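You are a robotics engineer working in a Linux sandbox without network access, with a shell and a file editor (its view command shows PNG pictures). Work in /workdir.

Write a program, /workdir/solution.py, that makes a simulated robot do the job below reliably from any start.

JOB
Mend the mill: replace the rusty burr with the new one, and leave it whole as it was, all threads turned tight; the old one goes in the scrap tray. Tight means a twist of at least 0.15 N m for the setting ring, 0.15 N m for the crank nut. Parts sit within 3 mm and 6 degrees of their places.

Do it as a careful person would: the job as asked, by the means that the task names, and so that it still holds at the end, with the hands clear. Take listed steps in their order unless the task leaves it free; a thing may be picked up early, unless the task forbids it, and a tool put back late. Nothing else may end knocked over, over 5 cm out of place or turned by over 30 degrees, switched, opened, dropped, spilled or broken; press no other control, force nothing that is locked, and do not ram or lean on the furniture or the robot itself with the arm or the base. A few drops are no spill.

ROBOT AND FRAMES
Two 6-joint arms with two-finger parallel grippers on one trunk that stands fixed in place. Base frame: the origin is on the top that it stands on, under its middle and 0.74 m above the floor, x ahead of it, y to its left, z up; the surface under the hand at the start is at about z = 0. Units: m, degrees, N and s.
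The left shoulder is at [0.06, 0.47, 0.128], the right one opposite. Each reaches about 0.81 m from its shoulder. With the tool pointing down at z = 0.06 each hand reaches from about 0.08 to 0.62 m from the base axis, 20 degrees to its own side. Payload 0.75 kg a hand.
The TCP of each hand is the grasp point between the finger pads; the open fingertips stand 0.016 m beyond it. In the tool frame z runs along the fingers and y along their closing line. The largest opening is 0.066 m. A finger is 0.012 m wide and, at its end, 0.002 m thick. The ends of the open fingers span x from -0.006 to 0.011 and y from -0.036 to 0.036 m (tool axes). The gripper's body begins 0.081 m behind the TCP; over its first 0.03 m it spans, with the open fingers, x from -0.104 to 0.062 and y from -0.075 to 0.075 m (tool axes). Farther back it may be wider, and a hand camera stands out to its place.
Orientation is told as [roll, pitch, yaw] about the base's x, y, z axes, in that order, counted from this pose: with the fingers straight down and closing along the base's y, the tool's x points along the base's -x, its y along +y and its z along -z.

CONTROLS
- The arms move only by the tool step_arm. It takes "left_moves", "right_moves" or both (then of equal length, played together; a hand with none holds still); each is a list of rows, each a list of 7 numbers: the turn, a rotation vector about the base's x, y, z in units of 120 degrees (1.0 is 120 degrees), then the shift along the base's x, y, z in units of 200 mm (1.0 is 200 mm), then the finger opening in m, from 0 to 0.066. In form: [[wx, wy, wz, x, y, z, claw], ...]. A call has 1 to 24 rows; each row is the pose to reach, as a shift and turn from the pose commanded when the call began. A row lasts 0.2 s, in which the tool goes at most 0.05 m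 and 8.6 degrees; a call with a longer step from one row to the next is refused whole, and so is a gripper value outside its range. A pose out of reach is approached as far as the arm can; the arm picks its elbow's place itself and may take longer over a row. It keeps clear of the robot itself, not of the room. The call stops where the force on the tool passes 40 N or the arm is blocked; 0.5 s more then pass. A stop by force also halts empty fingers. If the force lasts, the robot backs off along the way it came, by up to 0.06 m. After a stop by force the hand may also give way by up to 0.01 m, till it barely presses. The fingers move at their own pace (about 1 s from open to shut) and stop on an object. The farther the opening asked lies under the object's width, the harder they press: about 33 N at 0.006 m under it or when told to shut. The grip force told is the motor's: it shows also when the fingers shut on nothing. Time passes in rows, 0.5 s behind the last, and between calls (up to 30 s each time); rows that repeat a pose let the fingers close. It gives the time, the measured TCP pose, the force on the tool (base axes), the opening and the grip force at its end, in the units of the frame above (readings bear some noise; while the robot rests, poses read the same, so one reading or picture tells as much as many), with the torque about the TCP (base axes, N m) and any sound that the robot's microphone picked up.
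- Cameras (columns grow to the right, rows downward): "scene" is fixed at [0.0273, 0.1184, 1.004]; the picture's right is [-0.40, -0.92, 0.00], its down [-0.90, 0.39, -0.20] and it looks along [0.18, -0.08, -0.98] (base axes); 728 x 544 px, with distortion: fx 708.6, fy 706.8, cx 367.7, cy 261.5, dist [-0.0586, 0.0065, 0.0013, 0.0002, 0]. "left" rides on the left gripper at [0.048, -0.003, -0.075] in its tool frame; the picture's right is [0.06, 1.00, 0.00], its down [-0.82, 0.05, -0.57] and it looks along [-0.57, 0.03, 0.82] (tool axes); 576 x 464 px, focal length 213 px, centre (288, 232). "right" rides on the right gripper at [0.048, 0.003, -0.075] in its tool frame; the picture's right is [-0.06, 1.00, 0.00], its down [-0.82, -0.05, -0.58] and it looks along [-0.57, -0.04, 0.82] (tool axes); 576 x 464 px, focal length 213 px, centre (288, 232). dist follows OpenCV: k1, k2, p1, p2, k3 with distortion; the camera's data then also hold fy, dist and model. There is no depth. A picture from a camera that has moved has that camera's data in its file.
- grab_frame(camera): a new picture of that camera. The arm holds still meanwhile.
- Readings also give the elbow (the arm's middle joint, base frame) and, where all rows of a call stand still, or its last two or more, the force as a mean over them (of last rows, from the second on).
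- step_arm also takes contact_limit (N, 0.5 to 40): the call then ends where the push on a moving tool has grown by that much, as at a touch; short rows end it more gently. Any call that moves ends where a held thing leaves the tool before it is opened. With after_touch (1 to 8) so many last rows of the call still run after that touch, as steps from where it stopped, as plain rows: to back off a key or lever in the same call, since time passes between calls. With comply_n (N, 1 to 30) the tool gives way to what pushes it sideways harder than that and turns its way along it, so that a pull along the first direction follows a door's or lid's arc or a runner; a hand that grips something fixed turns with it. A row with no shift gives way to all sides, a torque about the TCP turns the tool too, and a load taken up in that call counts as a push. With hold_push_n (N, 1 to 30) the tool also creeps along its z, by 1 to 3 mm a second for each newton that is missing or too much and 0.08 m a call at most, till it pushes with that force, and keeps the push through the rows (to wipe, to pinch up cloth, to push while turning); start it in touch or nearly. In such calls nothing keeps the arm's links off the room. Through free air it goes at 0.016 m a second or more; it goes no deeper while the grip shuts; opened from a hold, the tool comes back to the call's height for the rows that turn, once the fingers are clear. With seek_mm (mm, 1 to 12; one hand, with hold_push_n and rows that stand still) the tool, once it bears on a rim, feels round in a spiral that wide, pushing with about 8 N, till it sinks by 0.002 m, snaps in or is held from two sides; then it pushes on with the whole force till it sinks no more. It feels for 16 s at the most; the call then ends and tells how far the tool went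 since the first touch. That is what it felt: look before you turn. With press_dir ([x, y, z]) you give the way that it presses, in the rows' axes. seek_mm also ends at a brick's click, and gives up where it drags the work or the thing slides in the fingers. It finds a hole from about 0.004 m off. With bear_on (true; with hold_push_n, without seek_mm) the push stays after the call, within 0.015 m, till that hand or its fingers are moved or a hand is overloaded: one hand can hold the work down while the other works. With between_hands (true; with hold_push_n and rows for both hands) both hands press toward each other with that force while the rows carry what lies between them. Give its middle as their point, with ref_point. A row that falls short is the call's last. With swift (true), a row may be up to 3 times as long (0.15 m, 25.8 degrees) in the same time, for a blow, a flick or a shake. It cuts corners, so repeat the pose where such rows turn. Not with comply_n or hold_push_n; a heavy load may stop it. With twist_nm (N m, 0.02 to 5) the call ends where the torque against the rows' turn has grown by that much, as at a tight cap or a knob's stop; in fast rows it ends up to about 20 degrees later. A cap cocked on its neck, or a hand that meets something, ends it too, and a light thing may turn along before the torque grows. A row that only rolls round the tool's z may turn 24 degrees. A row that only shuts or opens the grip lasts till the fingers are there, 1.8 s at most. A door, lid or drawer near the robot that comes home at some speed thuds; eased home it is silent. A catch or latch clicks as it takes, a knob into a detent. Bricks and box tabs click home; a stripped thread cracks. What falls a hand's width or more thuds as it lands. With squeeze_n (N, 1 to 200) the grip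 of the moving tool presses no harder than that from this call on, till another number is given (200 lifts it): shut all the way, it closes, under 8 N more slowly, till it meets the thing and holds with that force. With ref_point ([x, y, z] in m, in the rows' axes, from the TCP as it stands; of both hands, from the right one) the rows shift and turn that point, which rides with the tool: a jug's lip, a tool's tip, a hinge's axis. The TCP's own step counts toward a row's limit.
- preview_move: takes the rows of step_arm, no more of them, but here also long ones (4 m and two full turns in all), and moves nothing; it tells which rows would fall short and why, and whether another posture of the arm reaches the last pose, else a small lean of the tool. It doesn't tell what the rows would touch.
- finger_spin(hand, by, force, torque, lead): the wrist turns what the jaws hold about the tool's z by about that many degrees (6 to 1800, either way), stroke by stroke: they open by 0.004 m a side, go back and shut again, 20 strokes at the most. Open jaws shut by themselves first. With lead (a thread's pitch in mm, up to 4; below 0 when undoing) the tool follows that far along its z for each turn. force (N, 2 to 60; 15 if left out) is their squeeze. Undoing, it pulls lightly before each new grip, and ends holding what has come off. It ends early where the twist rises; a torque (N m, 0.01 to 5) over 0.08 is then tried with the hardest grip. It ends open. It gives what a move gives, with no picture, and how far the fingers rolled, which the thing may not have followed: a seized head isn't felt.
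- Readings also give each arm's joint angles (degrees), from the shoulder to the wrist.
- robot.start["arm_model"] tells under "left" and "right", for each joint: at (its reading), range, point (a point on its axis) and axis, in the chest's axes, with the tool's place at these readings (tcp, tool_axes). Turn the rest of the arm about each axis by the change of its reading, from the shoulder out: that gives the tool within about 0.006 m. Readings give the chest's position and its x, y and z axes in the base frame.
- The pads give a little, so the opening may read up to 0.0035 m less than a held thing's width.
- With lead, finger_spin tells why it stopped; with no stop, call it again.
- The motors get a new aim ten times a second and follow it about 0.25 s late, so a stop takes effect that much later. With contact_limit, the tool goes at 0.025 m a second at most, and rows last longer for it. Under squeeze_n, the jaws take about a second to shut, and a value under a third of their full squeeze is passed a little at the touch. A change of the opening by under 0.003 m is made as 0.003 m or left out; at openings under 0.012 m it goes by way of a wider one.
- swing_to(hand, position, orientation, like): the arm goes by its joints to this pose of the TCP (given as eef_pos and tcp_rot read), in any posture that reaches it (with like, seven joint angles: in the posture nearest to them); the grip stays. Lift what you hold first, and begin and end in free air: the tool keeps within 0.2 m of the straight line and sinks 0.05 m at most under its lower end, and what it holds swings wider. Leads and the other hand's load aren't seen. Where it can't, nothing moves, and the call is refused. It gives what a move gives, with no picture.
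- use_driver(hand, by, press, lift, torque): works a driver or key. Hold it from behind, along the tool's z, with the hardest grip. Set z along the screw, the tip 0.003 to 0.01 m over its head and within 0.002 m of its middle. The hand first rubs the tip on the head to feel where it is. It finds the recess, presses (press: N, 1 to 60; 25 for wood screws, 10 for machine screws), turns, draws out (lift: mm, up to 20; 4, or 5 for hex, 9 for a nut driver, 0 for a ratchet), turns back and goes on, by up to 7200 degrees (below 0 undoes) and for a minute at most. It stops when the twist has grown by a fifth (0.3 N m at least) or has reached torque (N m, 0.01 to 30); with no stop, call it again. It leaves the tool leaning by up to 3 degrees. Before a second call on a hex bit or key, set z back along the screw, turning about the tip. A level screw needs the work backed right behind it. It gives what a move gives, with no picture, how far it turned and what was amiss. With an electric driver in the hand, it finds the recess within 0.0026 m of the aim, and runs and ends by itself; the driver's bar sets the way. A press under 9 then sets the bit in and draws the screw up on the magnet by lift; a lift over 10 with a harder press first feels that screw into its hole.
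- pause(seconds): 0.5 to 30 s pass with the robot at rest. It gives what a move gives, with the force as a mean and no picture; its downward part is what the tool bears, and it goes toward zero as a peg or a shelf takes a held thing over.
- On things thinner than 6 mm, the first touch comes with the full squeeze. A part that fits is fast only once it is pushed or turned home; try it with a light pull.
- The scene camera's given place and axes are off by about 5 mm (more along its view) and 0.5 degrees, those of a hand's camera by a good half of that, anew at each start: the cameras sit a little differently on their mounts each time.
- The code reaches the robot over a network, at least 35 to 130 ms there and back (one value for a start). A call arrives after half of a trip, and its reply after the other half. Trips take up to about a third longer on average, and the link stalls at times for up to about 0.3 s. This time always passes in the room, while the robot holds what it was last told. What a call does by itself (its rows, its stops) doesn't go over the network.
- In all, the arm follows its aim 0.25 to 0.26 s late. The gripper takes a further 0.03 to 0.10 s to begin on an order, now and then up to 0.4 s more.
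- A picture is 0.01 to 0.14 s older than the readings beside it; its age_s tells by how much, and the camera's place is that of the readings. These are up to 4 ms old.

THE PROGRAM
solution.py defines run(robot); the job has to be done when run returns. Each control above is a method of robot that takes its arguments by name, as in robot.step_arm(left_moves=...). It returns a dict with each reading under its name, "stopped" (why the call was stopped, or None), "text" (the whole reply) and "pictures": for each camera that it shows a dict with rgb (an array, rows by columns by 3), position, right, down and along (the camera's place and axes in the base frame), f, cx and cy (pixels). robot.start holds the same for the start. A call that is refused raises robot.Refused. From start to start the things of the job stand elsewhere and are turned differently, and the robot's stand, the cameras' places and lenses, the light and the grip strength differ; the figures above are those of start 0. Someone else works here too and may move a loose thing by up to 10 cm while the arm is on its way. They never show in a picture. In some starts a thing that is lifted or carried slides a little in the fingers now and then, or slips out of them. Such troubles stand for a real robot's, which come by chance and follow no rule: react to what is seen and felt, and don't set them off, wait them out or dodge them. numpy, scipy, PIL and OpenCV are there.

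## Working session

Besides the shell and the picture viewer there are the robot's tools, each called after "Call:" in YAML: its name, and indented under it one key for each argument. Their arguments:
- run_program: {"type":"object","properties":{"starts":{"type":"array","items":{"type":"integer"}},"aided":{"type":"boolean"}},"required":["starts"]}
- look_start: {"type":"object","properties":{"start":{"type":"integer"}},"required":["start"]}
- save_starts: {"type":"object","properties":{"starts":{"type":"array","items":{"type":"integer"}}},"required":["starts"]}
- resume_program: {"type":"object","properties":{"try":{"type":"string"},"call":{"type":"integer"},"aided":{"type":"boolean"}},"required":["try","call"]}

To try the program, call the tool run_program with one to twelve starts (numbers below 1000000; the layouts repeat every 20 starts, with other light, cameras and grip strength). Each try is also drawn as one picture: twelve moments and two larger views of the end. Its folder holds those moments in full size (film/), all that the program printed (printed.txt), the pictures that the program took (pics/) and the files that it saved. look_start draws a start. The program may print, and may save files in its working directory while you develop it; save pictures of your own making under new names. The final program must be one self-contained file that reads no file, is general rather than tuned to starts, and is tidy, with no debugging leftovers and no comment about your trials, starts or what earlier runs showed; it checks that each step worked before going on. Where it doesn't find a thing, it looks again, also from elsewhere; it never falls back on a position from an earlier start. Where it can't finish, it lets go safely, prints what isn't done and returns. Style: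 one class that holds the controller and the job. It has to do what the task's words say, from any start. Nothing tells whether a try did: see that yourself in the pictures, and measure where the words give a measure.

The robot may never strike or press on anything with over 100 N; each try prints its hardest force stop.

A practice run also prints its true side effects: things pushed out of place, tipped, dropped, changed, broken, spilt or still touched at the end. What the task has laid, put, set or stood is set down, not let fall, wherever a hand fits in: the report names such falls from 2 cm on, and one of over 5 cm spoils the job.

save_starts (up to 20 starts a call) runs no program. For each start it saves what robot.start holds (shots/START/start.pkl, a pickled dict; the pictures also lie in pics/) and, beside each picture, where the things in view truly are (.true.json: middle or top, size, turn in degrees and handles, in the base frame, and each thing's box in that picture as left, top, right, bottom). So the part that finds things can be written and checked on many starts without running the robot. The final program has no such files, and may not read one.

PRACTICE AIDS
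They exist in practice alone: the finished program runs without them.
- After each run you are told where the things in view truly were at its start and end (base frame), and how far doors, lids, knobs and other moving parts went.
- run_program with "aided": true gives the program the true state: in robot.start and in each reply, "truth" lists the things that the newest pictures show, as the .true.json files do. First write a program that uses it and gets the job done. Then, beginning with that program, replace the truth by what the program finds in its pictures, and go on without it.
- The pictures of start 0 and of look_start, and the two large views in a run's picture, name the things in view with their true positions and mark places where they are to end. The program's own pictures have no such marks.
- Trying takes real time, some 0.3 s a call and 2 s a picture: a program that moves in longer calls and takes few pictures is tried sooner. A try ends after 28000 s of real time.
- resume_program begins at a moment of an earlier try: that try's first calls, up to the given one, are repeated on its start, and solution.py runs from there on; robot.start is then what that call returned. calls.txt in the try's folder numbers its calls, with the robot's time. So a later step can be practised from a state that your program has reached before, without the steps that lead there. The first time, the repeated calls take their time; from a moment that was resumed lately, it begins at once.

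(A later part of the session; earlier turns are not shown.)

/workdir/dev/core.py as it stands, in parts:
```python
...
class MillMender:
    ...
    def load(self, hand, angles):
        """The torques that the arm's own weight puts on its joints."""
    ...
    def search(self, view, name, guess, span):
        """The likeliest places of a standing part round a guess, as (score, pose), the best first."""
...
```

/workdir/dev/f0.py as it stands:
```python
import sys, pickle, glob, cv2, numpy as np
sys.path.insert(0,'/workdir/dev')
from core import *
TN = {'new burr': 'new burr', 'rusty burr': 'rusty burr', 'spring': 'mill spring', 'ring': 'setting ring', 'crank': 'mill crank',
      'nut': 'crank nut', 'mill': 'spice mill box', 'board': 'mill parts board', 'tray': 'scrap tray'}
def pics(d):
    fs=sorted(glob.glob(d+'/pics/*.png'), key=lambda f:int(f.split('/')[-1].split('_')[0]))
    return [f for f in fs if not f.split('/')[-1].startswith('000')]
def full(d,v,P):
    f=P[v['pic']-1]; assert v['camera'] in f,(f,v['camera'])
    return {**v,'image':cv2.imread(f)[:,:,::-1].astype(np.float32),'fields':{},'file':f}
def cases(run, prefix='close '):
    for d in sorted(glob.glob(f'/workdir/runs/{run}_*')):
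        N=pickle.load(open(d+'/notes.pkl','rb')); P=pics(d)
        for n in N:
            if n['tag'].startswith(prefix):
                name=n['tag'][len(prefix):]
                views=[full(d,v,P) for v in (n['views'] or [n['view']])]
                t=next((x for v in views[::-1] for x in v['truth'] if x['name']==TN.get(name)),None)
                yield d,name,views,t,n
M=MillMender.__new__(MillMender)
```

Call:
run_program:
  starts: [100,102,103,104,107,111,115,119]
  aided: true

```text
start 100: the program ran to its end; ended at 672 s after 524 calls; force stops 0; side effects: ml burr old was dropped, not set down; picture: runs/050_start100/film.png
truly, at the start (base frame, m): spice mill box middle [0.21, 0.0, 0.08], turned 63.0 degrees; new burr middle [0.321, -0.212, 0.029], turned 34.0 degrees; mill spring middle [0.21, 0.0, 0.12], turned 63.0 degrees; mill crank middle [0.23, 0.037, 0.157], turned 63.0 degrees; setting ring middle [0.21, 0.0, 0.132], turned 63.0 degrees; crank nut middle [0.21, 0.0, 0.161], turned 63.0 degrees; rusty burr middle [0.21, 0.0, 0.091], turned 63.0 degrees; scrap tray top [0.291, 0.189, 0.004], turned 97.0 degrees; scrap tray middle [0.291, 0.189, 0.012], turned 97.0 degrees; mill parts board middle [0.308, -0.257, 0.009], turned 90.0 degrees
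truly, at the end (base frame, m): spice mill box middle [0.211, 0.0, 0.08], turned 63.0 degrees; new burr middle [0.176, -0.25, 0.021], turned -178.0 degrees; mill spring middle [0.37, -0.174, 0.016], turned 35.0 degrees; mill crank middle [0.283, -0.31, 0.028], turned 37.0 degrees; setting ring middle [0.247, -0.175, 0.013], turned 65.0 degrees; rusty burr middle [0.328, 0.15, 0.028], turned 54.0 degrees; scrap tray top [0.292, 0.186, 0.004], turned 96.0 degrees; mill parts board middle [0.308, -0.257, 0.009], turned 90.0 degrees; scrap tray middle [0.292, 0.186, 0.012], turned 96.0 degrees
recover at call 470
recover at call 513
recover at call 514
recover at call 515
recover at call 516
recover at call 517
recover at call 518
recover at call 519
recover at call 520
recover at call 521
FAILED

start 102: the program ran to its end; ended at 885 s after 722 calls; force stops 0; side effects: none; picture: runs/050_start102/film.png
truly, at the start (base frame, m): spice mill box middle [0.34, 0.001, 0.08], turned 111.0 degrees; new burr middle [0.268, -0.258, 0.029], turned 140.0 degrees; mill crank middle [0.326, 0.041, 0.157], turned 111.0 degrees; setting ring middle [0.34, 0.001, 0.132], turned 111.0 degrees; crank nut middle [0.34, 0.001, 0.161], turned 111.0 degrees; rusty burr middle [0.34, 0.001, 0.091], turned 111.0 degrees; scrap tray top [0.314, 0.158, 0.004], turned 89.0 degrees; scrap tray middle [0.314, 0.158, 0.012], turned 89.0 degrees; mill parts board middle [0.294, -0.275, 0.009], turned 84.0 degrees
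truly, at the end (base frame, m): spice mill box middle [0.341, 0.001, 0.08], turned 111.0 degrees; new burr middle [0.34, 0.001, 0.091], turned 48.0 degrees; mill spring middle [0.295, -0.193, 0.016], turned 104.0 degrees; crank nut middle [0.344, -0.36, 0.02], turned 10.0 degrees; rusty burr middle [0.317, 0.155, 0.025], turned 43.0 degrees; scrap tray top [0.317, 0.155, 0.004], turned 89.0 degrees; scrap tray middle [0.317, 0.155, 0.012], turned 89.0 degrees; mill parts board middle [0.294, -0.275, 0.009], turned 84.0 degrees
recover at call 516
recover at call 588

start 103: the program ran to its end; ended at 780 s after 601 calls; force stops 0; side effects: ml burr old was dropped, not set down; picture: runs/050_start103/film.png
truly, at the start (base frame, m): spice mill box middle [0.224, -0.005, 0.08], turned 118.0 degrees; new burr middle [0.115, -0.154, 0.021], turned -96.0 degrees; mill spring middle [0.224, -0.005, 0.12], turned 118.0 degrees; mill crank middle [0.204, 0.032, 0.157], turned 118.0 degrees; setting ring middle [0.224, -0.005, 0.132], turned 118.0 degrees; crank nut middle [0.224, -0.005, 0.161], turned 118.0 degrees; rusty burr middle [0.224, -0.005, 0.091], turned 118.0 degrees; scrap tray top [0.151, 0.165, 0.004], turned 95.0 degrees; scrap tray middle [0.151, 0.165, 0.012], turned 95.0 degrees; mill parts board middle [0.262, -0.241, 0.009], turned 88.0 degrees
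truly, at the end (base frame, m): spice mill box middle [0.225, -0.005, 0.08], turned 119.0 degrees; new burr middle [0.225, -0.005, 0.091], turned -122.0 degrees; mill spring middle [0.206, -0.189, 0.016], turned 140.0 degrees; mill crank middle [0.24, -0.296, 0.028], turned 18.0 degrees; setting ring middle [0.326, -0.163, 0.013], turned 171.0 degrees; crank nut middle [0.319, -0.323, 0.02], turned 20.0 degrees; rusty burr middle [0.19, 0.123, 0.03], turned 31.0 degrees; scrap tray top [0.154, 0.155, 0.004], turned 94.0 degrees; scrap tray middle [0.154, 0.155, 0.012], turned 94.0 degrees; mill parts board middle [0.262, -0.241, 0.009], turned 88.0 degrees
recover at call 474
recover at call 524

start 104: the program ran to its end; ended at 1461 s after 977 calls; force stops 0; side effects: ml burr old was dropped, not set down; picture: runs/050_start104/film.png
truly, at the start (base frame, m): spice mill box middle [0.341, -0.011, 0.08], turned 88.0 degrees; new burr middle [0.334, -0.295, 0.029], turned 15.0 degrees; mill spring middle [0.341, -0.011, 0.12], turned 88.0 degrees; mill crank middle [0.343, 0.031, 0.157], turned 88.0 degrees; setting ring middle [0.341, -0.011, 0.132], turned 88.0 degrees; crank nut middle [0.341, -0.011, 0.161], turned 88.0 degrees; rusty burr middle [0.341, -0.011, 0.091], turned 88.0 degrees; scrap tray top [0.272, 0.171, 0.004], turned 114.0 degrees; scrap tray middle [0.272, 0.171, 0.012], turned 114.0 degrees; mill parts board middle [0.294, -0.296, 0.009], turned 55.0 degrees
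truly, at the end (base frame, m): spice mill box middle [0.342, -0.011, 0.08], turned 88.0 degrees; new burr middle [0.332, -0.297, 0.029], turned 16.0 degrees; mill spring middle [0.287, -0.198, 0.016], turned 84.0 degrees; mill crank middle [0.245, -0.333, 0.028], turned -13.0 degrees; setting ring middle [0.387, -0.265, 0.013], turned 125.0 degrees; crank nut middle [0.299, -0.399, 0.02], turned -14.0 degrees; rusty burr middle [0.332, 0.09, 0.021], turned -20.0 degrees; scrap tray top [0.272, 0.171, 0.004], turned 114.0 degrees; mill parts board middle [0.292, -0.299, 0.009], turned 56.0 degrees; water bottle middle [0.25, -0.76, 0.167], turned -90.0 degrees; scrap tray middle [0.272, 0.171, 0.012], turned 114.0 degrees
recover at call 490
recover at call 626
recover at call 737
recover at call 865
recover at call 969
FAILED

start 107: the program ran to its end; ended at 842 s after 630 calls; force stops 0; side effects: none; picture: runs/050_start107/film.png
truly, at the start (base frame, m): spice mill box middle [0.162, -0.028, 0.08], turned 132.0 degrees; new burr middle [0.194, -0.272, 0.029], turned 29.0 degrees; mill crank middle [0.134, 0.003, 0.157], turned 132.0 degrees; setting ring middle [0.162, -0.028, 0.132], turned 132.0 degrees; crank nut middle [0.162, -0.028, 0.161], turned 132.0 degrees; rusty burr middle [0.162, -0.028, 0.091], turned 132.0 degrees; scrap tray top [0.335, 0.171, 0.004], turned 68.0 degrees; scrap tray middle [0.335, 0.171, 0.012], turned 68.0 degrees; mill parts board middle [0.279, -0.265, 0.009], turned 88.0 degrees
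truly, at the end (base frame, m): spice mill box middle [0.162, -0.027, 0.08], turned 132.0 degrees; new burr middle [0.141, -0.344, 0.014], turned 90.0 degrees; mill spring middle [0.29, -0.295, 0.016], turned 93.0 degrees; mill crank middle [0.294, -0.187, 0.028], turned -4.0 degrees; setting ring middle [0.249, -0.344, 0.013], turned 171.0 degrees; crank nut middle [0.338, -0.346, 0.02], turned 56.0 degrees; rusty burr middle [0.335, 0.17, 0.025], turned 162.0 degrees; scrap tray top [0.335, 0.171, 0.004], turned 68.0 degrees; water bottle middle [0.25, -0.76, 0.167], turned -90.0 degrees; mill parts board middle [0.28, -0.266, 0.009], turned 89.0 degrees; scrap tray middle [0.335, 0.171, 0.012], turned 68.0 degrees
recover at call 466
recover at call 545
recover at call 588
recover at call 599
recover at call 610
recover at call 621
FAILED

start 111: the program ran to its end; ended at 722 s after 553 calls; force stops 0; side effects: ml burr old was dropped, not set down; picture: runs/050_start111/film.png
truly, at the start (base frame, m): spice mill box middle [0.284, -0.022, 0.08], turned 115.0 degrees; new burr middle [0.31, -0.183, 0.029], turned -23.0 degrees; mill spring middle [0.284, -0.022, 0.12], turned 115.0 degrees; mill crank middle [0.266, 0.016, 0.157], turned 115.0 degrees; setting ring middle [0.284, -0.022, 0.132], turned 115.0 degrees; crank nut middle [0.284, -0.022, 0.161], turned 115.0 degrees; rusty burr middle [0.284, -0.022, 0.091], turned 115.0 degrees; scrap tray top [0.249, 0.191, 0.004], turned 118.0 degrees; scrap tray middle [0.249, 0.191, 0.012], turned 118.0 degrees; mill parts board middle [0.275, -0.276, 0.009], turned 89.0 degrees
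truly, at the end (base frame, m): spice mill box middle [0.285, -0.022, 0.08], turned 116.0 degrees; new burr middle [0.312, -0.179, 0.029], turned -24.0 degrees; mill spring middle [0.267, -0.23, 0.016], turned 101.0 degrees; mill crank middle [0.254, -0.321, 0.028], turned 11.0 degrees; setting ring middle [0.219, -0.192, 0.013], turned -176.0 degrees; crank nut middle [0.334, -0.352, 0.02], turned 10.0 degrees; rusty burr middle [0.33, 0.103, 0.014], turned -61.0 degrees; scrap tray top [0.249, 0.191, 0.004], turned 118.0 degrees; water bottle middle [0.25, -0.76, 0.167], turned -90.0 degrees; mill parts board middle [0.275, -0.271, 0.009], turned 88.0 degrees; scrap tray middle [0.249, 0.191, 0.012], turned 118.0 degrees
recover at call 471
recover at call 502
recover at call 516
recover at call 530
recover at call 544
FAILED

start 115: the program ran to its end; ended at 964 s after 728 calls; force stops 0; side effects: ml burr old was dropped, not set down; picture: runs/050_start115/film.png
truly, at the start (base frame, m): spice mill box middle [0.256, -0.017, 0.08], turned 116.0 degrees; new burr middle [0.223, -0.243, 0.029], turned -126.0 degrees; mill crank middle [0.238, 0.021, 0.157], turned 116.0 degrees; setting ring middle [0.256, -0.017, 0.132], turned 116.0 degrees; crank nut middle [0.256, -0.017, 0.161], turned 116.0 degrees; rusty burr middle [0.256, -0.017, 0.091], turned 116.0 degrees; scrap tray top [0.318, 0.16, 0.004], turned 115.0 degrees; mill parts board middle [0.289, -0.236, 0.009], turned 88.0 degrees; scrap tray middle [0.318, 0.16, 0.012], turned 115.0 degrees
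truly, at the end (base frame, m): spice mill box middle [0.258, -0.017, 0.08], turned 117.0 degrees; new burr middle [0.259, -0.017, 0.091], turned -98.0 degrees; mill spring middle [0.292, -0.194, 0.016], turned 130.0 degrees; mill crank middle [0.257, -0.286, 0.028], turned 43.0 degrees; setting ring middle [0.352, -0.178, 0.013], turned -178.0 degrees; crank nut middle [0.345, -0.318, 0.02], turned 35.0 degrees; rusty burr middle [0.317, 0.159, 0.025], turned 142.0 degrees; scrap tray top [0.317, 0.161, 0.004], turned 115.0 degrees; scrap tray middle [0.317, 0.161, 0.012], turned 115.0 degrees; mill parts board middle [0.289, -0.236, 0.009], turned 88.0 degrees
recover at call 514
recover at call 591

start 119: the program ran to its end; ended at 770 s after 589 calls; force stops 0; side effects: ml burr old was dropped, not set down; picture: runs/050_start119/film.png
truly, at the start (base frame, m): spice mill box middle [0.17, -0.008, 0.08], turned 88.0 degrees; new burr middle [0.253, -0.154, 0.029], turned -103.0 degrees; mill crank middle [0.171, 0.034, 0.157], turned 88.0 degrees; setting ring middle [0.17, -0.008, 0.132], turned 88.0 degrees; crank nut middle [0.17, -0.008, 0.161], turned 88.0 degrees; rusty burr middle [0.17, -0.008, 0.091], turned 88.0 degrees; scrap tray top [0.323, 0.111, 0.004], turned 105.0 degrees; mill parts board middle [0.32, -0.233, 0.009], turned 125.0 degrees; scrap tray middle [0.323, 0.111, 0.012], turned 105.0 degrees
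truly, at the end (base frame, m): spice mill box middle [0.17, -0.007, 0.08], turned 88.0 degrees; new burr middle [0.254, -0.154, 0.029], turned -103.0 degrees; mill spring middle [0.227, -0.2, 0.016], turned 66.0 degrees; mill crank middle [0.339, -0.297, 0.028], turned 59.0 degrees; setting ring middle [0.324, -0.134, 0.013], turned 121.0 degrees; crank nut middle [0.416, -0.264, 0.02], turned 0.0 degrees; rusty burr middle [0.274, 0.039, 0.013], turned -92.0 degrees; scrap tray top [0.323, 0.111, 0.004], turned 105.0 degrees; water bottle middle [0.25, -0.76, 0.167], turned -90.0 degrees; mill parts board middle [0.32, -0.233, 0.009], turned 125.0 degrees; scrap tray middle [0.323, 0.111, 0.012], turned 105.0 degrees
recover at call 510
recover at call 541
recover at call 554
recover at call 567
recover at call 580
FAILED
```

```bash
cd /workdir; for s in 100 102 103 104 107 111 115 119; do echo "=== $s"; grep -E "=====|DROP|Trouble|turn over|gripped|landed|inspected|!!|tight|Error|down rusty|scrapped" runs/050_start$s/log.txt | awk '/===== 5/{p=1} p' | grep -v "practice drop" | sed -E 's/ y-?[0-9.]+ t[0-9.]+ err \[[^]]*\]//; s/grasp \[[^]]*\] end.*//; s/tool-mill \[[^]]*\]//; s/ +/ /g' | cut -c1-170 | head -24; done
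```

```text
=== 100
 415 518.8 ===== 5 scrap the rusty burr
 470 593.1 DROP rusty burr [0.288, 0.189] [([0.328, 0.15, 0.028], 65)]
 478 601.8 scrapped odd 219 of 1911
 485 616.8 inspected rusty burr l q0.22 at [ 321.8 151.7 2.8] rel [-4.0 2.9 3.8] T65 merit 0.03 fallen 0.15 tilt 98.03
 488 622.5 scrapped odd 219 of 1911
 489 623.5 ===== 6 put on the new burr
 495 635.1 inspected new burr r q0.72 at [ 317.2 -212.8 9.0] rel [-1.5 -0.7 1.0] T0 merit 0.45 fallen 0.07 tilt 100.89
 !! 513 step_arm None ['right hand out of reach, approached as far as the arm can: row 6 (row 6: joint 5 at its end (1 is at the shoulder); short by 0.008 m and 0.0 degre
Trouble: the right arm stopped: out of reach
 !! 514 step_arm None ['right hand out of reach, approached as far as the arm can: row 1 (row 1: joint 5 at its end (1 is at the shoulder); short by 0.015 m and 1.0 degre
Trouble: the right arm stopped: out of reach
 !! 515 step_arm None ['right hand out of reach, approached as far as the arm can: row 1 (row 1: joint 5 at its end (1 is at the shoulder); short by 0.012 m and 0.0 degre
Trouble: the right arm stopped: out of reach
 !! 516 step_arm None ['right hand out of reach, approached as far as the arm can: row 1 (row 1: joint 5 at its end (1 is at the shoulder); short by 0.012 m and 0.0 degre
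Trouble: the right arm stopped: out of reach
 !! 517 step_arm None ['right hand out of reach, approached as far as the arm can: row 1 (row 1: joint 5 at its end (1 is at the shoulder); short by 0.009 m and 0.0 degre
Trouble: the right arm stopped: out of reach
 !! 518 step_arm None ['right hand out of reach, approached as far as the arm can: row 1 (row 1: joint 5 at its end (1 is at the shoulder); short by 0.017 m and 1.0 degre
Trouble: the right arm stopped: out of reach
 !! 519 step_arm None ['right hand out of reach, approached as far as the arm can: row 1 (row 1: joint 5 at its end (1 is at the shoulder); short by 0.017 m and 1.0 degre
Trouble: the right arm stopped: out of reach
 !! 520 step_arm None ['right hand out of reach, approached as far as the arm can: row 1 (row 1: joint 5 at its end (1 is at the shoulder); short by 0.014 m and 1.0 degre
Trouble: the right arm stopped: out of reach
 !! 521 step_arm None ['right hand out of reach, approached as far as the arm can: row 1 (row 1: joint 5 at its end (1 is at the shoulder); short by 0.014 m and 1.0 degre
=== 102
 459 540.9 ===== 5 scrap the rusty burr
 516 613.7 DROP rusty burr [0.319, 0.169] [([0.334, 0.123, 0.025], 0)]
 524 622.0 scrapped odd 212 of 1911
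 531 634.1 inspected rusty burr l q0.74 at [ 335.6 122.2 6.7] rel [ 5.4 -4.1 2.7] T0 merit 0.56 fallen 0.15 tilt 101.29
 555 663.4 down rusty burr at [ 319.8 152.2 4.7] y-50.6 t0.4
 561 670.4 scrapped odd 205 of 1911
 562 671.3 ===== 6 put on the new burr
 568 682.7 inspected new burr r q0.77 at [ 268.9 -257.8 9.1] rel [ 4.8 -3.1 1.1] T0 merit 0.49 fallen 0.08 tilt 101.52
 588 714.9 DROP new burr [0.19, -0.214] [([0.188, -0.217, 0.014], 101)]
 600 733.9 inspected new burr r q0.21 at [ 201.2 -221.0 -2.3] rel [17.1 -7.3 6.7] T101 merit 0.02 fallen 0.4 tilt 101.71
 600 733.9 turn over at [ 176.2 -200.5 18.7] y125.5 t101.7 turn 0.0 
 618 756.9 gripped roll 69 F [2.9, 1.2, 21.3] Tz 0.07 w 0.0186 g 21.9
 635 779.2 landed at [ 275.8 -239.3 25.8] y-33.8 t101.7 roll -83 F [2.7, 4.8, 10.9] Tz -0.03 w 0.0186 g 22.1
 644 793.1 inspected new burr r q0.26 at [ 267.7 -234.9 8.6] rel [ 9.6 -10.2 12.6] T101 merit 0.03 fallen 0.32 tilt 99.78
 644 793.1 turn over at [ 280.8 -237.9 24.5] y-33.6 t99.8 turn 86.0 
 655 810.4 gripped roll -141 F [-1.7, 1.0, 3.3] Tz -0.11 w 0.0186 g 22.9
 669 827.8 landed at [ 244.3 -219.9 12.1] y120.9 t13.8 roll -59 F [2.7, -0.4, 14.6] Tz 0.01 w 0.0186 g 22.7
 678 841.5 inspected new burr r q0.73 at [ 243.6 -218.3 8.8] rel [ 4.5 -3.7 0.8] T0 merit 0.47 fallen 0.12 tilt 101.13
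=== 103
 414 515.1 ===== 5 scrap the rusty burr
 474 593.8 DROP rusty burr [0.154, 0.156] [([0.19, 0.123, 0.03], 57)]
 482 602.8 scrapped odd 197 of 1911
 490 620.5 inspected rusty burr l q0.17 at [ 189.7 119.1 3.3] rel [-2.6 -6.0 3.3] T57 merit 0.04 fallen 0.15 tilt 103.0
 493 626.2 scrapped odd 196 of 1911
 494 627.1 ===== 6 put on the new burr
 500 638.8 inspected new burr r q0.78 at [ 118.0 -151.2 1.5] rel [ 0.8 0.7 1.5] T0 merit 0.49 fallen 0.07 tilt 96.85
 524 675.9 DROP new burr [0.124, -0.217] [([0.128, -0.222, 0.014], 101)]
 536 695.7 inspected new burr r q0.26 at [ 120.3 -212.6 -0.2] rel [-9.9 7.3 8.8] T101 merit 0.04 fallen 0.34 tilt 99.94
 536 695.7 turn over at [ 151.9 -219.7 17.4] y4.4 t99.9 turn 86.0 
 543 709.5 gripped roll -147 F [-0.8, 2.7, 2.4] Tz -0.1 w 0.0187 g 23.3
 548 719.1 landed at [ 275.2 -190.7 12.2] y-151.4 t13.9 roll -13 F [0.6, 0.4, 2.3] Tz 0.01 w 0.0187 g 23.6
 557 735.3 inspected new burr r q0.79 at [ 274.9 -189.3 8.9] rel [ 1.8 0.7 0.9] T0 merit 0.53 fallen 0.06 tilt 100.23
=== 104
 431 533.2 ===== 5 scrap the rusty burr
 !! 485 step_arm None ['heard: thud']
 490 608.7 DROP rusty burr [0.277, 0.172] [([0.332, 0.09, 0.021], 180)]
 498 617.3 scrapped odd 0 of 1911
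 505 632.5 inspected rusty burr l q0.01 at [ 281.4 186.6 3.8] rel [-52.0 95.0 3.8] T180 merit 0.0 fallen 0.07 tilt 100.11
 521 657.4 inspected rusty burr l q0.09 at [337.3 106.0 -1.8] rel [ 3.9 14.5 -1.8] T180 merit 0.01 fallen 0.05 tilt 104.02
 530 674.9 inspected rusty burr l q0.21 at [ 334.7 98.9 0.7] rel [ 1.3 7.4 0.7] T180 merit 0.03 fallen 0.05 tilt 102.63
 539 692.5 inspected rusty burr l q0.00 at [ 413.1 101.8 0.0] rel [ 79.7 10.3 0.0] T180 merit 0.0 fallen 0.02 tilt 103.11
 552 718.2 inspected rusty burr l q0.21 at [ 260.3 127.5 2.6] rel [-73.1 36.0 2.6] T180 merit 0.04 fallen 0.08 tilt 103.29
 560 735.3 inspected rusty burr l q0.00 at [ 409.0 179.7 0.0] rel [ 75.5 88.2 0.0] T180 merit 0.0 fallen 0.0 tilt 100.68
 568 750.2 inspected rusty burr l q0.05 at [462.7 188.6 -2.4] rel [129.3 97.1 -2.4] T180 merit 0.0 fallen 0.02 tilt 102.66
 576 766.0 inspected rusty burr l q0.02 at [ 374.4 170.8 0.5] rel [ 41.0 79.3 0.5] T180 merit 0.0 fallen 0.03 tilt 101.5
 587 787.4 inspected rusty burr l q0.03 at [ 449.4 223.4 0.1] rel [ 116.0 131.9 0.1] T180 merit 0.0 fallen 0.02 tilt 107.05
 595 802.8 inspected rusty burr l q0.13 at [ 466.3 306.5 0.1] rel [ 132.9 215.0 0.1] T180 merit 0.01 fallen 0.03 tilt 103.95
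 603 818.7 inspected rusty burr l q0.00 at [ 368.8 263.5 0.0] rel [ 35.4 172.0 0.0] T180 merit 0.0 fallen 0.01 tilt 100.95
 618 838.1 inspected rusty burr l q0.24 at [ 331.7 97.4 1.1] rel [-1.7 6.0 1.1] T180 merit 0.07 fallen 0.08 tilt 102.54
Trouble: the rusty burr is not to be seen
 632 856.7 scrapped odd 0 of 1911
 639 870.9 inspected rusty burr l q0.01 at [ 282.0 183.7 3.3] rel [-51.4 92.2 3.3] T180 merit 0.0 fallen 0.06 tilt 100.88
 655 894.9 inspected rusty burr l q0.14 at [ 341.9 92.1 1.1] rel [ 8.5 0.6 1.1] T180 merit 0.02 fallen 0.05 tilt 99.91
 664 912.3 inspected rusty burr l q0.18 at [330.1 98.3 -0.1] rel [-3.3 6.8 -0.1] T180 merit 0.02 fallen 0.06 tilt 98.67
 673 930.0 inspected rusty burr l q0.00 at [ 412.4 102.5 0.0] rel [ 79.0 11.0 0.0] T180 merit 0.0 fallen 0.02 tilt 103.71
 686 955.5 inspected rusty burr l q0.19 at [ 268.5 130.7 2.6] rel [-64.9 39.2 2.6] T180 merit 0.02 fallen 0.11 tilt 100.8
 694 972.8 inspected rusty burr l q0.01 at [ 396.7 168.8 0.1] rel [ 63.3 77.3 0.1] T180 merit 0.0 fallen 0.03 tilt 100.04
=== 107
 408 515.3 ===== 5 scrap the rusty burr
 466 592.1 DROP rusty burr [0.348, 0.176] [([0.35, 0.175, 0.025], 0)]
 474 600.3 scrapped odd 209 of 1911
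 481 615.2 inspected rusty burr l q0.65 at [ 353.7 174.5 7.8] rel [ 0.2 0.5 3.8] T0 merit 0.47 fallen 0.12 tilt 97.59
 510 646.7 down rusty burr at [ 339.1 169.3 4.2] y-47.2 t0.4
 516 653.8 scrapped odd 201 of 1911
 517 654.7 ===== 6 put on the new burr
 523 666.3 inspected new burr r q0.70 at [ 198.5 -274.0 8.7] rel [-0.1 0.9 0.7] T0 merit 0.38 fallen 0.07 tilt 102.73
 545 701.5 DROP new burr [0.184, -0.279] [([0.141, -0.344, 0.014], 101)]
 557 720.3 inspected new burr r q0.05 at [ 179.9 -283.7 0.5] rel [ 35.3 61.1 11.5] T101 merit 0.01 fallen 0.02 tilt 101.61
 572 743.0 inspected new burr r q0.05 at [ 181.1 -280.4 0.6] rel [ 36.3 64.4 11.6] T101 merit 0.0 fallen 0.03 tilt 100.46
 580 758.3 inspected new burr r q0.10 at [ 205.8 -348.5 -0.3] rel [61.2 -3.7 10.7] T101 merit 0.0 fallen 0.1 tilt 96.25
 588 773.2 inspected new burr r q0.27 at [ 135.3 -338.6 -2.5] rel [-9.5 6.2 8.5] T101 merit 0.05 fallen 0.23 tilt 99.49
Trouble: the hand has no way to grip the fallen new burr
 599 792.5 inspected new burr r q0.26 at [ 134.0 -338.6 -2.1] rel [-10.7 6.2 8.9] T101 merit 0.04 fallen 0.25 tilt 99.84
Trouble: the hand has no way to grip the fallen new burr
 610 811.8 inspected new burr r q0.20 at [ 131.0 -344.5 0.5] rel [-13.8 0.2 11.5] T101 merit 0.03 fallen 0.25 tilt 100.62
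Trouble: the hand has no way to grip the fallen new burr
 621 831.1 inspected new burr r q0.25 at [ 124.4 -354.3 -0.6] rel [-20.5 -9.6 10.4] T101 merit 0.04 fallen 0.25 tilt 99.89
Trouble: the hand has no way to grip the fallen new burr
 m.attempt(m.give_up); raise RuntimeError('gave up')
RuntimeError: gave up
=== 111
 415 518.0 ===== 5 scrap the rusty burr
 !! 466 step_arm None ['heard: thud']
 471 592.6 DROP rusty burr [0.247, 0.203] [([0.33, 0.103, 0.014], 101)]
 479 601.5 scrapped odd 0 of 1911
 486 617.0 inspected rusty burr l q0.07 at [ 257.3 213.3 3.2] rel [-65.1 109.8 11.2] T101 merit 0.01 fallen 0.11 tilt 99.45
 502 642.2 inspected rusty burr l q0.18 at [ 332.0 94.3 0.2] rel [ 9.6 -9.1 8.2] T101 merit 0.03 fallen 0.63 tilt 100.05
Trouble: the hand has no way to grip the fallen rusty burr
 509 652.7 scrapped odd 0 of 1911
 516 664.8 inspected rusty burr l q0.22 at [ 331.7 88.0 0.9] rel [ 9.3 -15.4 8.9] T101 merit 0.03 fallen 0.63 tilt 99.31
Trouble: the hand has no way to grip the fallen rusty burr
 523 675.6 scrapped odd 0 of 1911
 530 687.7 inspected rusty burr l q0.21 at [ 331.8 88.2 1.0] rel [ 9.4 -15.2 9.0] T101 merit 0.03 fallen 0.63 tilt 99.55
Trouble: the hand has no way to grip the fallen rusty burr
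 537 698.2 scrapped odd 0 of 1911
 544 710.4 inspected rusty burr l q0.15 at [ 331.8 87.8 1.6] rel [ 9.4 -15.6 9.6] T101 merit 0.02 fallen 0.64 tilt 99.94
Trouble: the hand has no way to grip the fallen rusty burr
 m.attempt(m.give_up); raise RuntimeError('gave up')
RuntimeError: gave up
=== 115
 459 574.8 ===== 5 scrap the rusty burr
 !! 509 step_arm None ['heard: thud']
 514 648.5 DROP rusty burr [0.315, 0.164] [([0.305, 0.193, 0.025], 0)]
 522 657.2 scrapped odd 235 of 1911
 529 672.4 inspected rusty burr l q0.72 at [ 308.7 187.2 7.5] rel [ 1.3 0.4 3.5] T0 merit 0.47 fallen 0.11 tilt 100.4
 552 698.3 down rusty burr at [ 322.4 151.3 3.9] y-50.5 t0.4
 558 705.6 scrapped odd 230 of 1911
 559 706.6 ===== 6 put on the new burr
 565 718.2 inspected new burr r q0.73 at [ 222.5 -246.8 8.8] rel [-2.9 1.4 0.8] T0 merit 0.45 fallen 0.08 tilt 97.88
 591 757.5 DROP new burr [0.208, -0.251] [([0.184, -0.272, 0.018], 89)]
 603 777.5 inspected new burr r q0.15 at [ 201.5 -260.2 8.7] rel [ 15.2 18.1 14.7] T89 merit 0.02 fallen 0.16 tilt 95.94
 618 801.8 inspected new burr r q0.07 at [ 214.6 -260.6 10.1] rel [ 28.4 17.7 16.1] T89 merit 0.01 fallen 0.06 tilt 99.8
 626 817.1 inspected new burr r q0.32 at [ 173.7 -259.8 -0.9] rel [-12.5 18.5 5.1] T89 merit 0.06 fallen 0.26 tilt 93.87
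 626 817.1 turn over at [ 164.6 -266.3 18.3] y142.9 t93.9 turn 0.0 
 635 832.1 gripped roll 98 F [0.6, 0.3, 5.1] Tz -0.02 w 0.019 g 22.5
 642 847.1 landed at [ 272.0 -174.7 25.4] y-10.7 t93.9 roll -61 F [2.9, 3.5, -0.7] Tz 0.02 w 0.019 g 22.1
 653 865.1 inspected new burr r q0.25 at [ 274.8 -173.9 7.5] rel [22.6 -1.6 13.5] T101 merit 0.02 fallen 0.45 tilt 102.9
 653 865.1 turn over at [ 270.8 -171.5 26.6] y-4.1 t102.9 turn 86.0 
 661 881.4 gripped roll -138 F [0.5, 2.8, 0.7] Tz -0.03 w 0.0186 g 23.9
 670 897.8 landed at [ 235.7 -175.1 13.0] y121.3 t16.9 roll -68 F [0.7, -0.1, 0.8] Tz 0.09 w 0.0186 g 24.1
 681 914.3 inspected new burr r q0.76 at [ 234.1 -171.8 9.1] rel [-2.1 1.5 1.1] T0 merit 0.46 fallen 0.09 tilt 102.2
=== 119
 451 563.1 ===== 5 scrap the rusty burr
 !! 505 step_arm None ['heard: thud']
 510 640.6 DROP rusty burr [0.322, 0.109] [([0.274, 0.039, 0.013], 101)]
 518 650.1 scrapped odd 0 of 1911
 525 665.3 inspected rusty burr l q0.09 at [ 327.1 119.9 4.0] rel [ 59.3 81.5 16.0] T101 merit 0.01 fallen 0.06 tilt 102.16
 541 691.8 inspected rusty burr l q0.24 at [259.6 42.5 -2.6] rel [-8.4 4.1 9.4] T101 merit 0.03 fallen 0.51 tilt 97.32
Trouble: the hand has no way to grip the fallen rusty burr
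 548 702.4 scrapped odd 0 of 1911
 554 714.7 inspected rusty burr l q0.23 at [ 246.2 41.6 1.1] rel [-21.8 3.1 13.1] T101 merit 0.03 fallen 0.65 tilt 99.32
Trouble: the hand has no way to grip the fallen rusty burr
 561 724.7 scrapped odd 0 of 1911
 567 737.0 inspected rusty burr l q0.23 at [ 258.4 40.5 0.3] rel [-9.7 2.1 12.3] T101 merit 0.04 fallen 0.65 tilt 99.43
Trouble: the hand has no way to grip the fallen rusty burr
 574 746.9 scrapped odd 0 of 1911
 580 759.1 inspected rusty burr l q0.20 at [249.6 36.7 -0.5] rel [-18.5 -1.7 11.5] T101 merit 0.05 fallen 0.66 tilt 99.17
Trouble: the hand has no way to grip the fallen rusty burr
 m.attempt(m.give_up); raise RuntimeError('gave up')
RuntimeError: gave up
```

```bash
cd /workdir; cat > /tmp/h.py <<'EOF'
exec(open('/workdir/dev/f0.py').read())
import re
for d in sorted(glob.glob('/workdir/runs/050_*')):
    T=pickle.load(open(d+'/trace.pkl','rb'))
    for t in T:
        if t['hand']=='left' and 'drop' in t['who'] and t['who'][-1]=='fingers' and t['open']>0.06:
            print(d[-3:],re.search(r'left_eef_pos.*',t['text']).group(0),re.search(r'left_tcp_rot.*',t['text']).group(0))
EOF
python3 /tmp/h.py; grep -B6 -m1 "Trouble: the right arm stopped: out" runs/050_start100/log.txt | cut -c1-200
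```

```text
100 left_eef_pos: [0.2908, 0.1886, 0.1197] left_tcp_rot: [0.9, -24.3, -50.2]
102 left_eef_pos: [0.3185, 0.1658, 0.1405] left_tcp_rot: [2.9, -24.5, -53.4]
103 left_eef_pos: [0.1539, 0.1557, 0.1353] left_tcp_rot: [-1.6, -25.4, -69.3]
104 left_eef_pos: [0.277, 0.165, 0.195] left_tcp_rot: [1.5, -25.1, -56.5]
107 left_eef_pos: [0.3482, 0.1771, 0.1197] left_tcp_rot: [1.7, 0.9, -46.6]
111 left_eef_pos: [0.2531, 0.1922, 0.1914] left_tcp_rot: [0.1, -27.4, -55.9]
115 left_eef_pos: [0.3169, 0.1724, 0.1879] left_tcp_rot: [2.9, 2.0, -49.8]
119 left_eef_pos: [0.3265, 0.1095, 0.188] left_tcp_rot: [-0.1, -24.9, -52.0]
 495  635.1 inspected new burr r q0.72 at [ 317.2 -212.8    9.0] y-0.3 t0.0 err [-3.8 -1.8  1.0] rel [-1.5 -0.7  1.0] T0 merit 0.45 fallen 0.07 tilt 100.89
 498  640.4 settle 1 [ 0.8  0.9  1.0] -> [ 0.4  0.4 -0.7] rot 0.1
 504  647.3 settle 5 [ 0.8  0.7  0.4] -> [-0.1 -0.0  0.0] rot 0.1
 507  650.3 held new burr r q0.79 at [ 314.6 -213.1   71.1] y45.1 t0.9 err [-3.4 -1.1  1.1] rel [-1.1 -0.0  1.1] T0 change [-0.5  0.5  0.6  0.2 -1.0 -0.1]
 510  659.0 settle 0 [ 0.4 -0.9  1.9] -> [ 0.4 -0.9  1.9] rot 0.2
   !! 513 step_arm None ['right hand out of reach, approached as far as the arm can: row 6 (row 6: joint 5 at its end (1 is at the shoulder); short by 0.008 m and 0.0 degrees)', "right joints allow a 
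Trouble: the right arm stopped: out of reach
```

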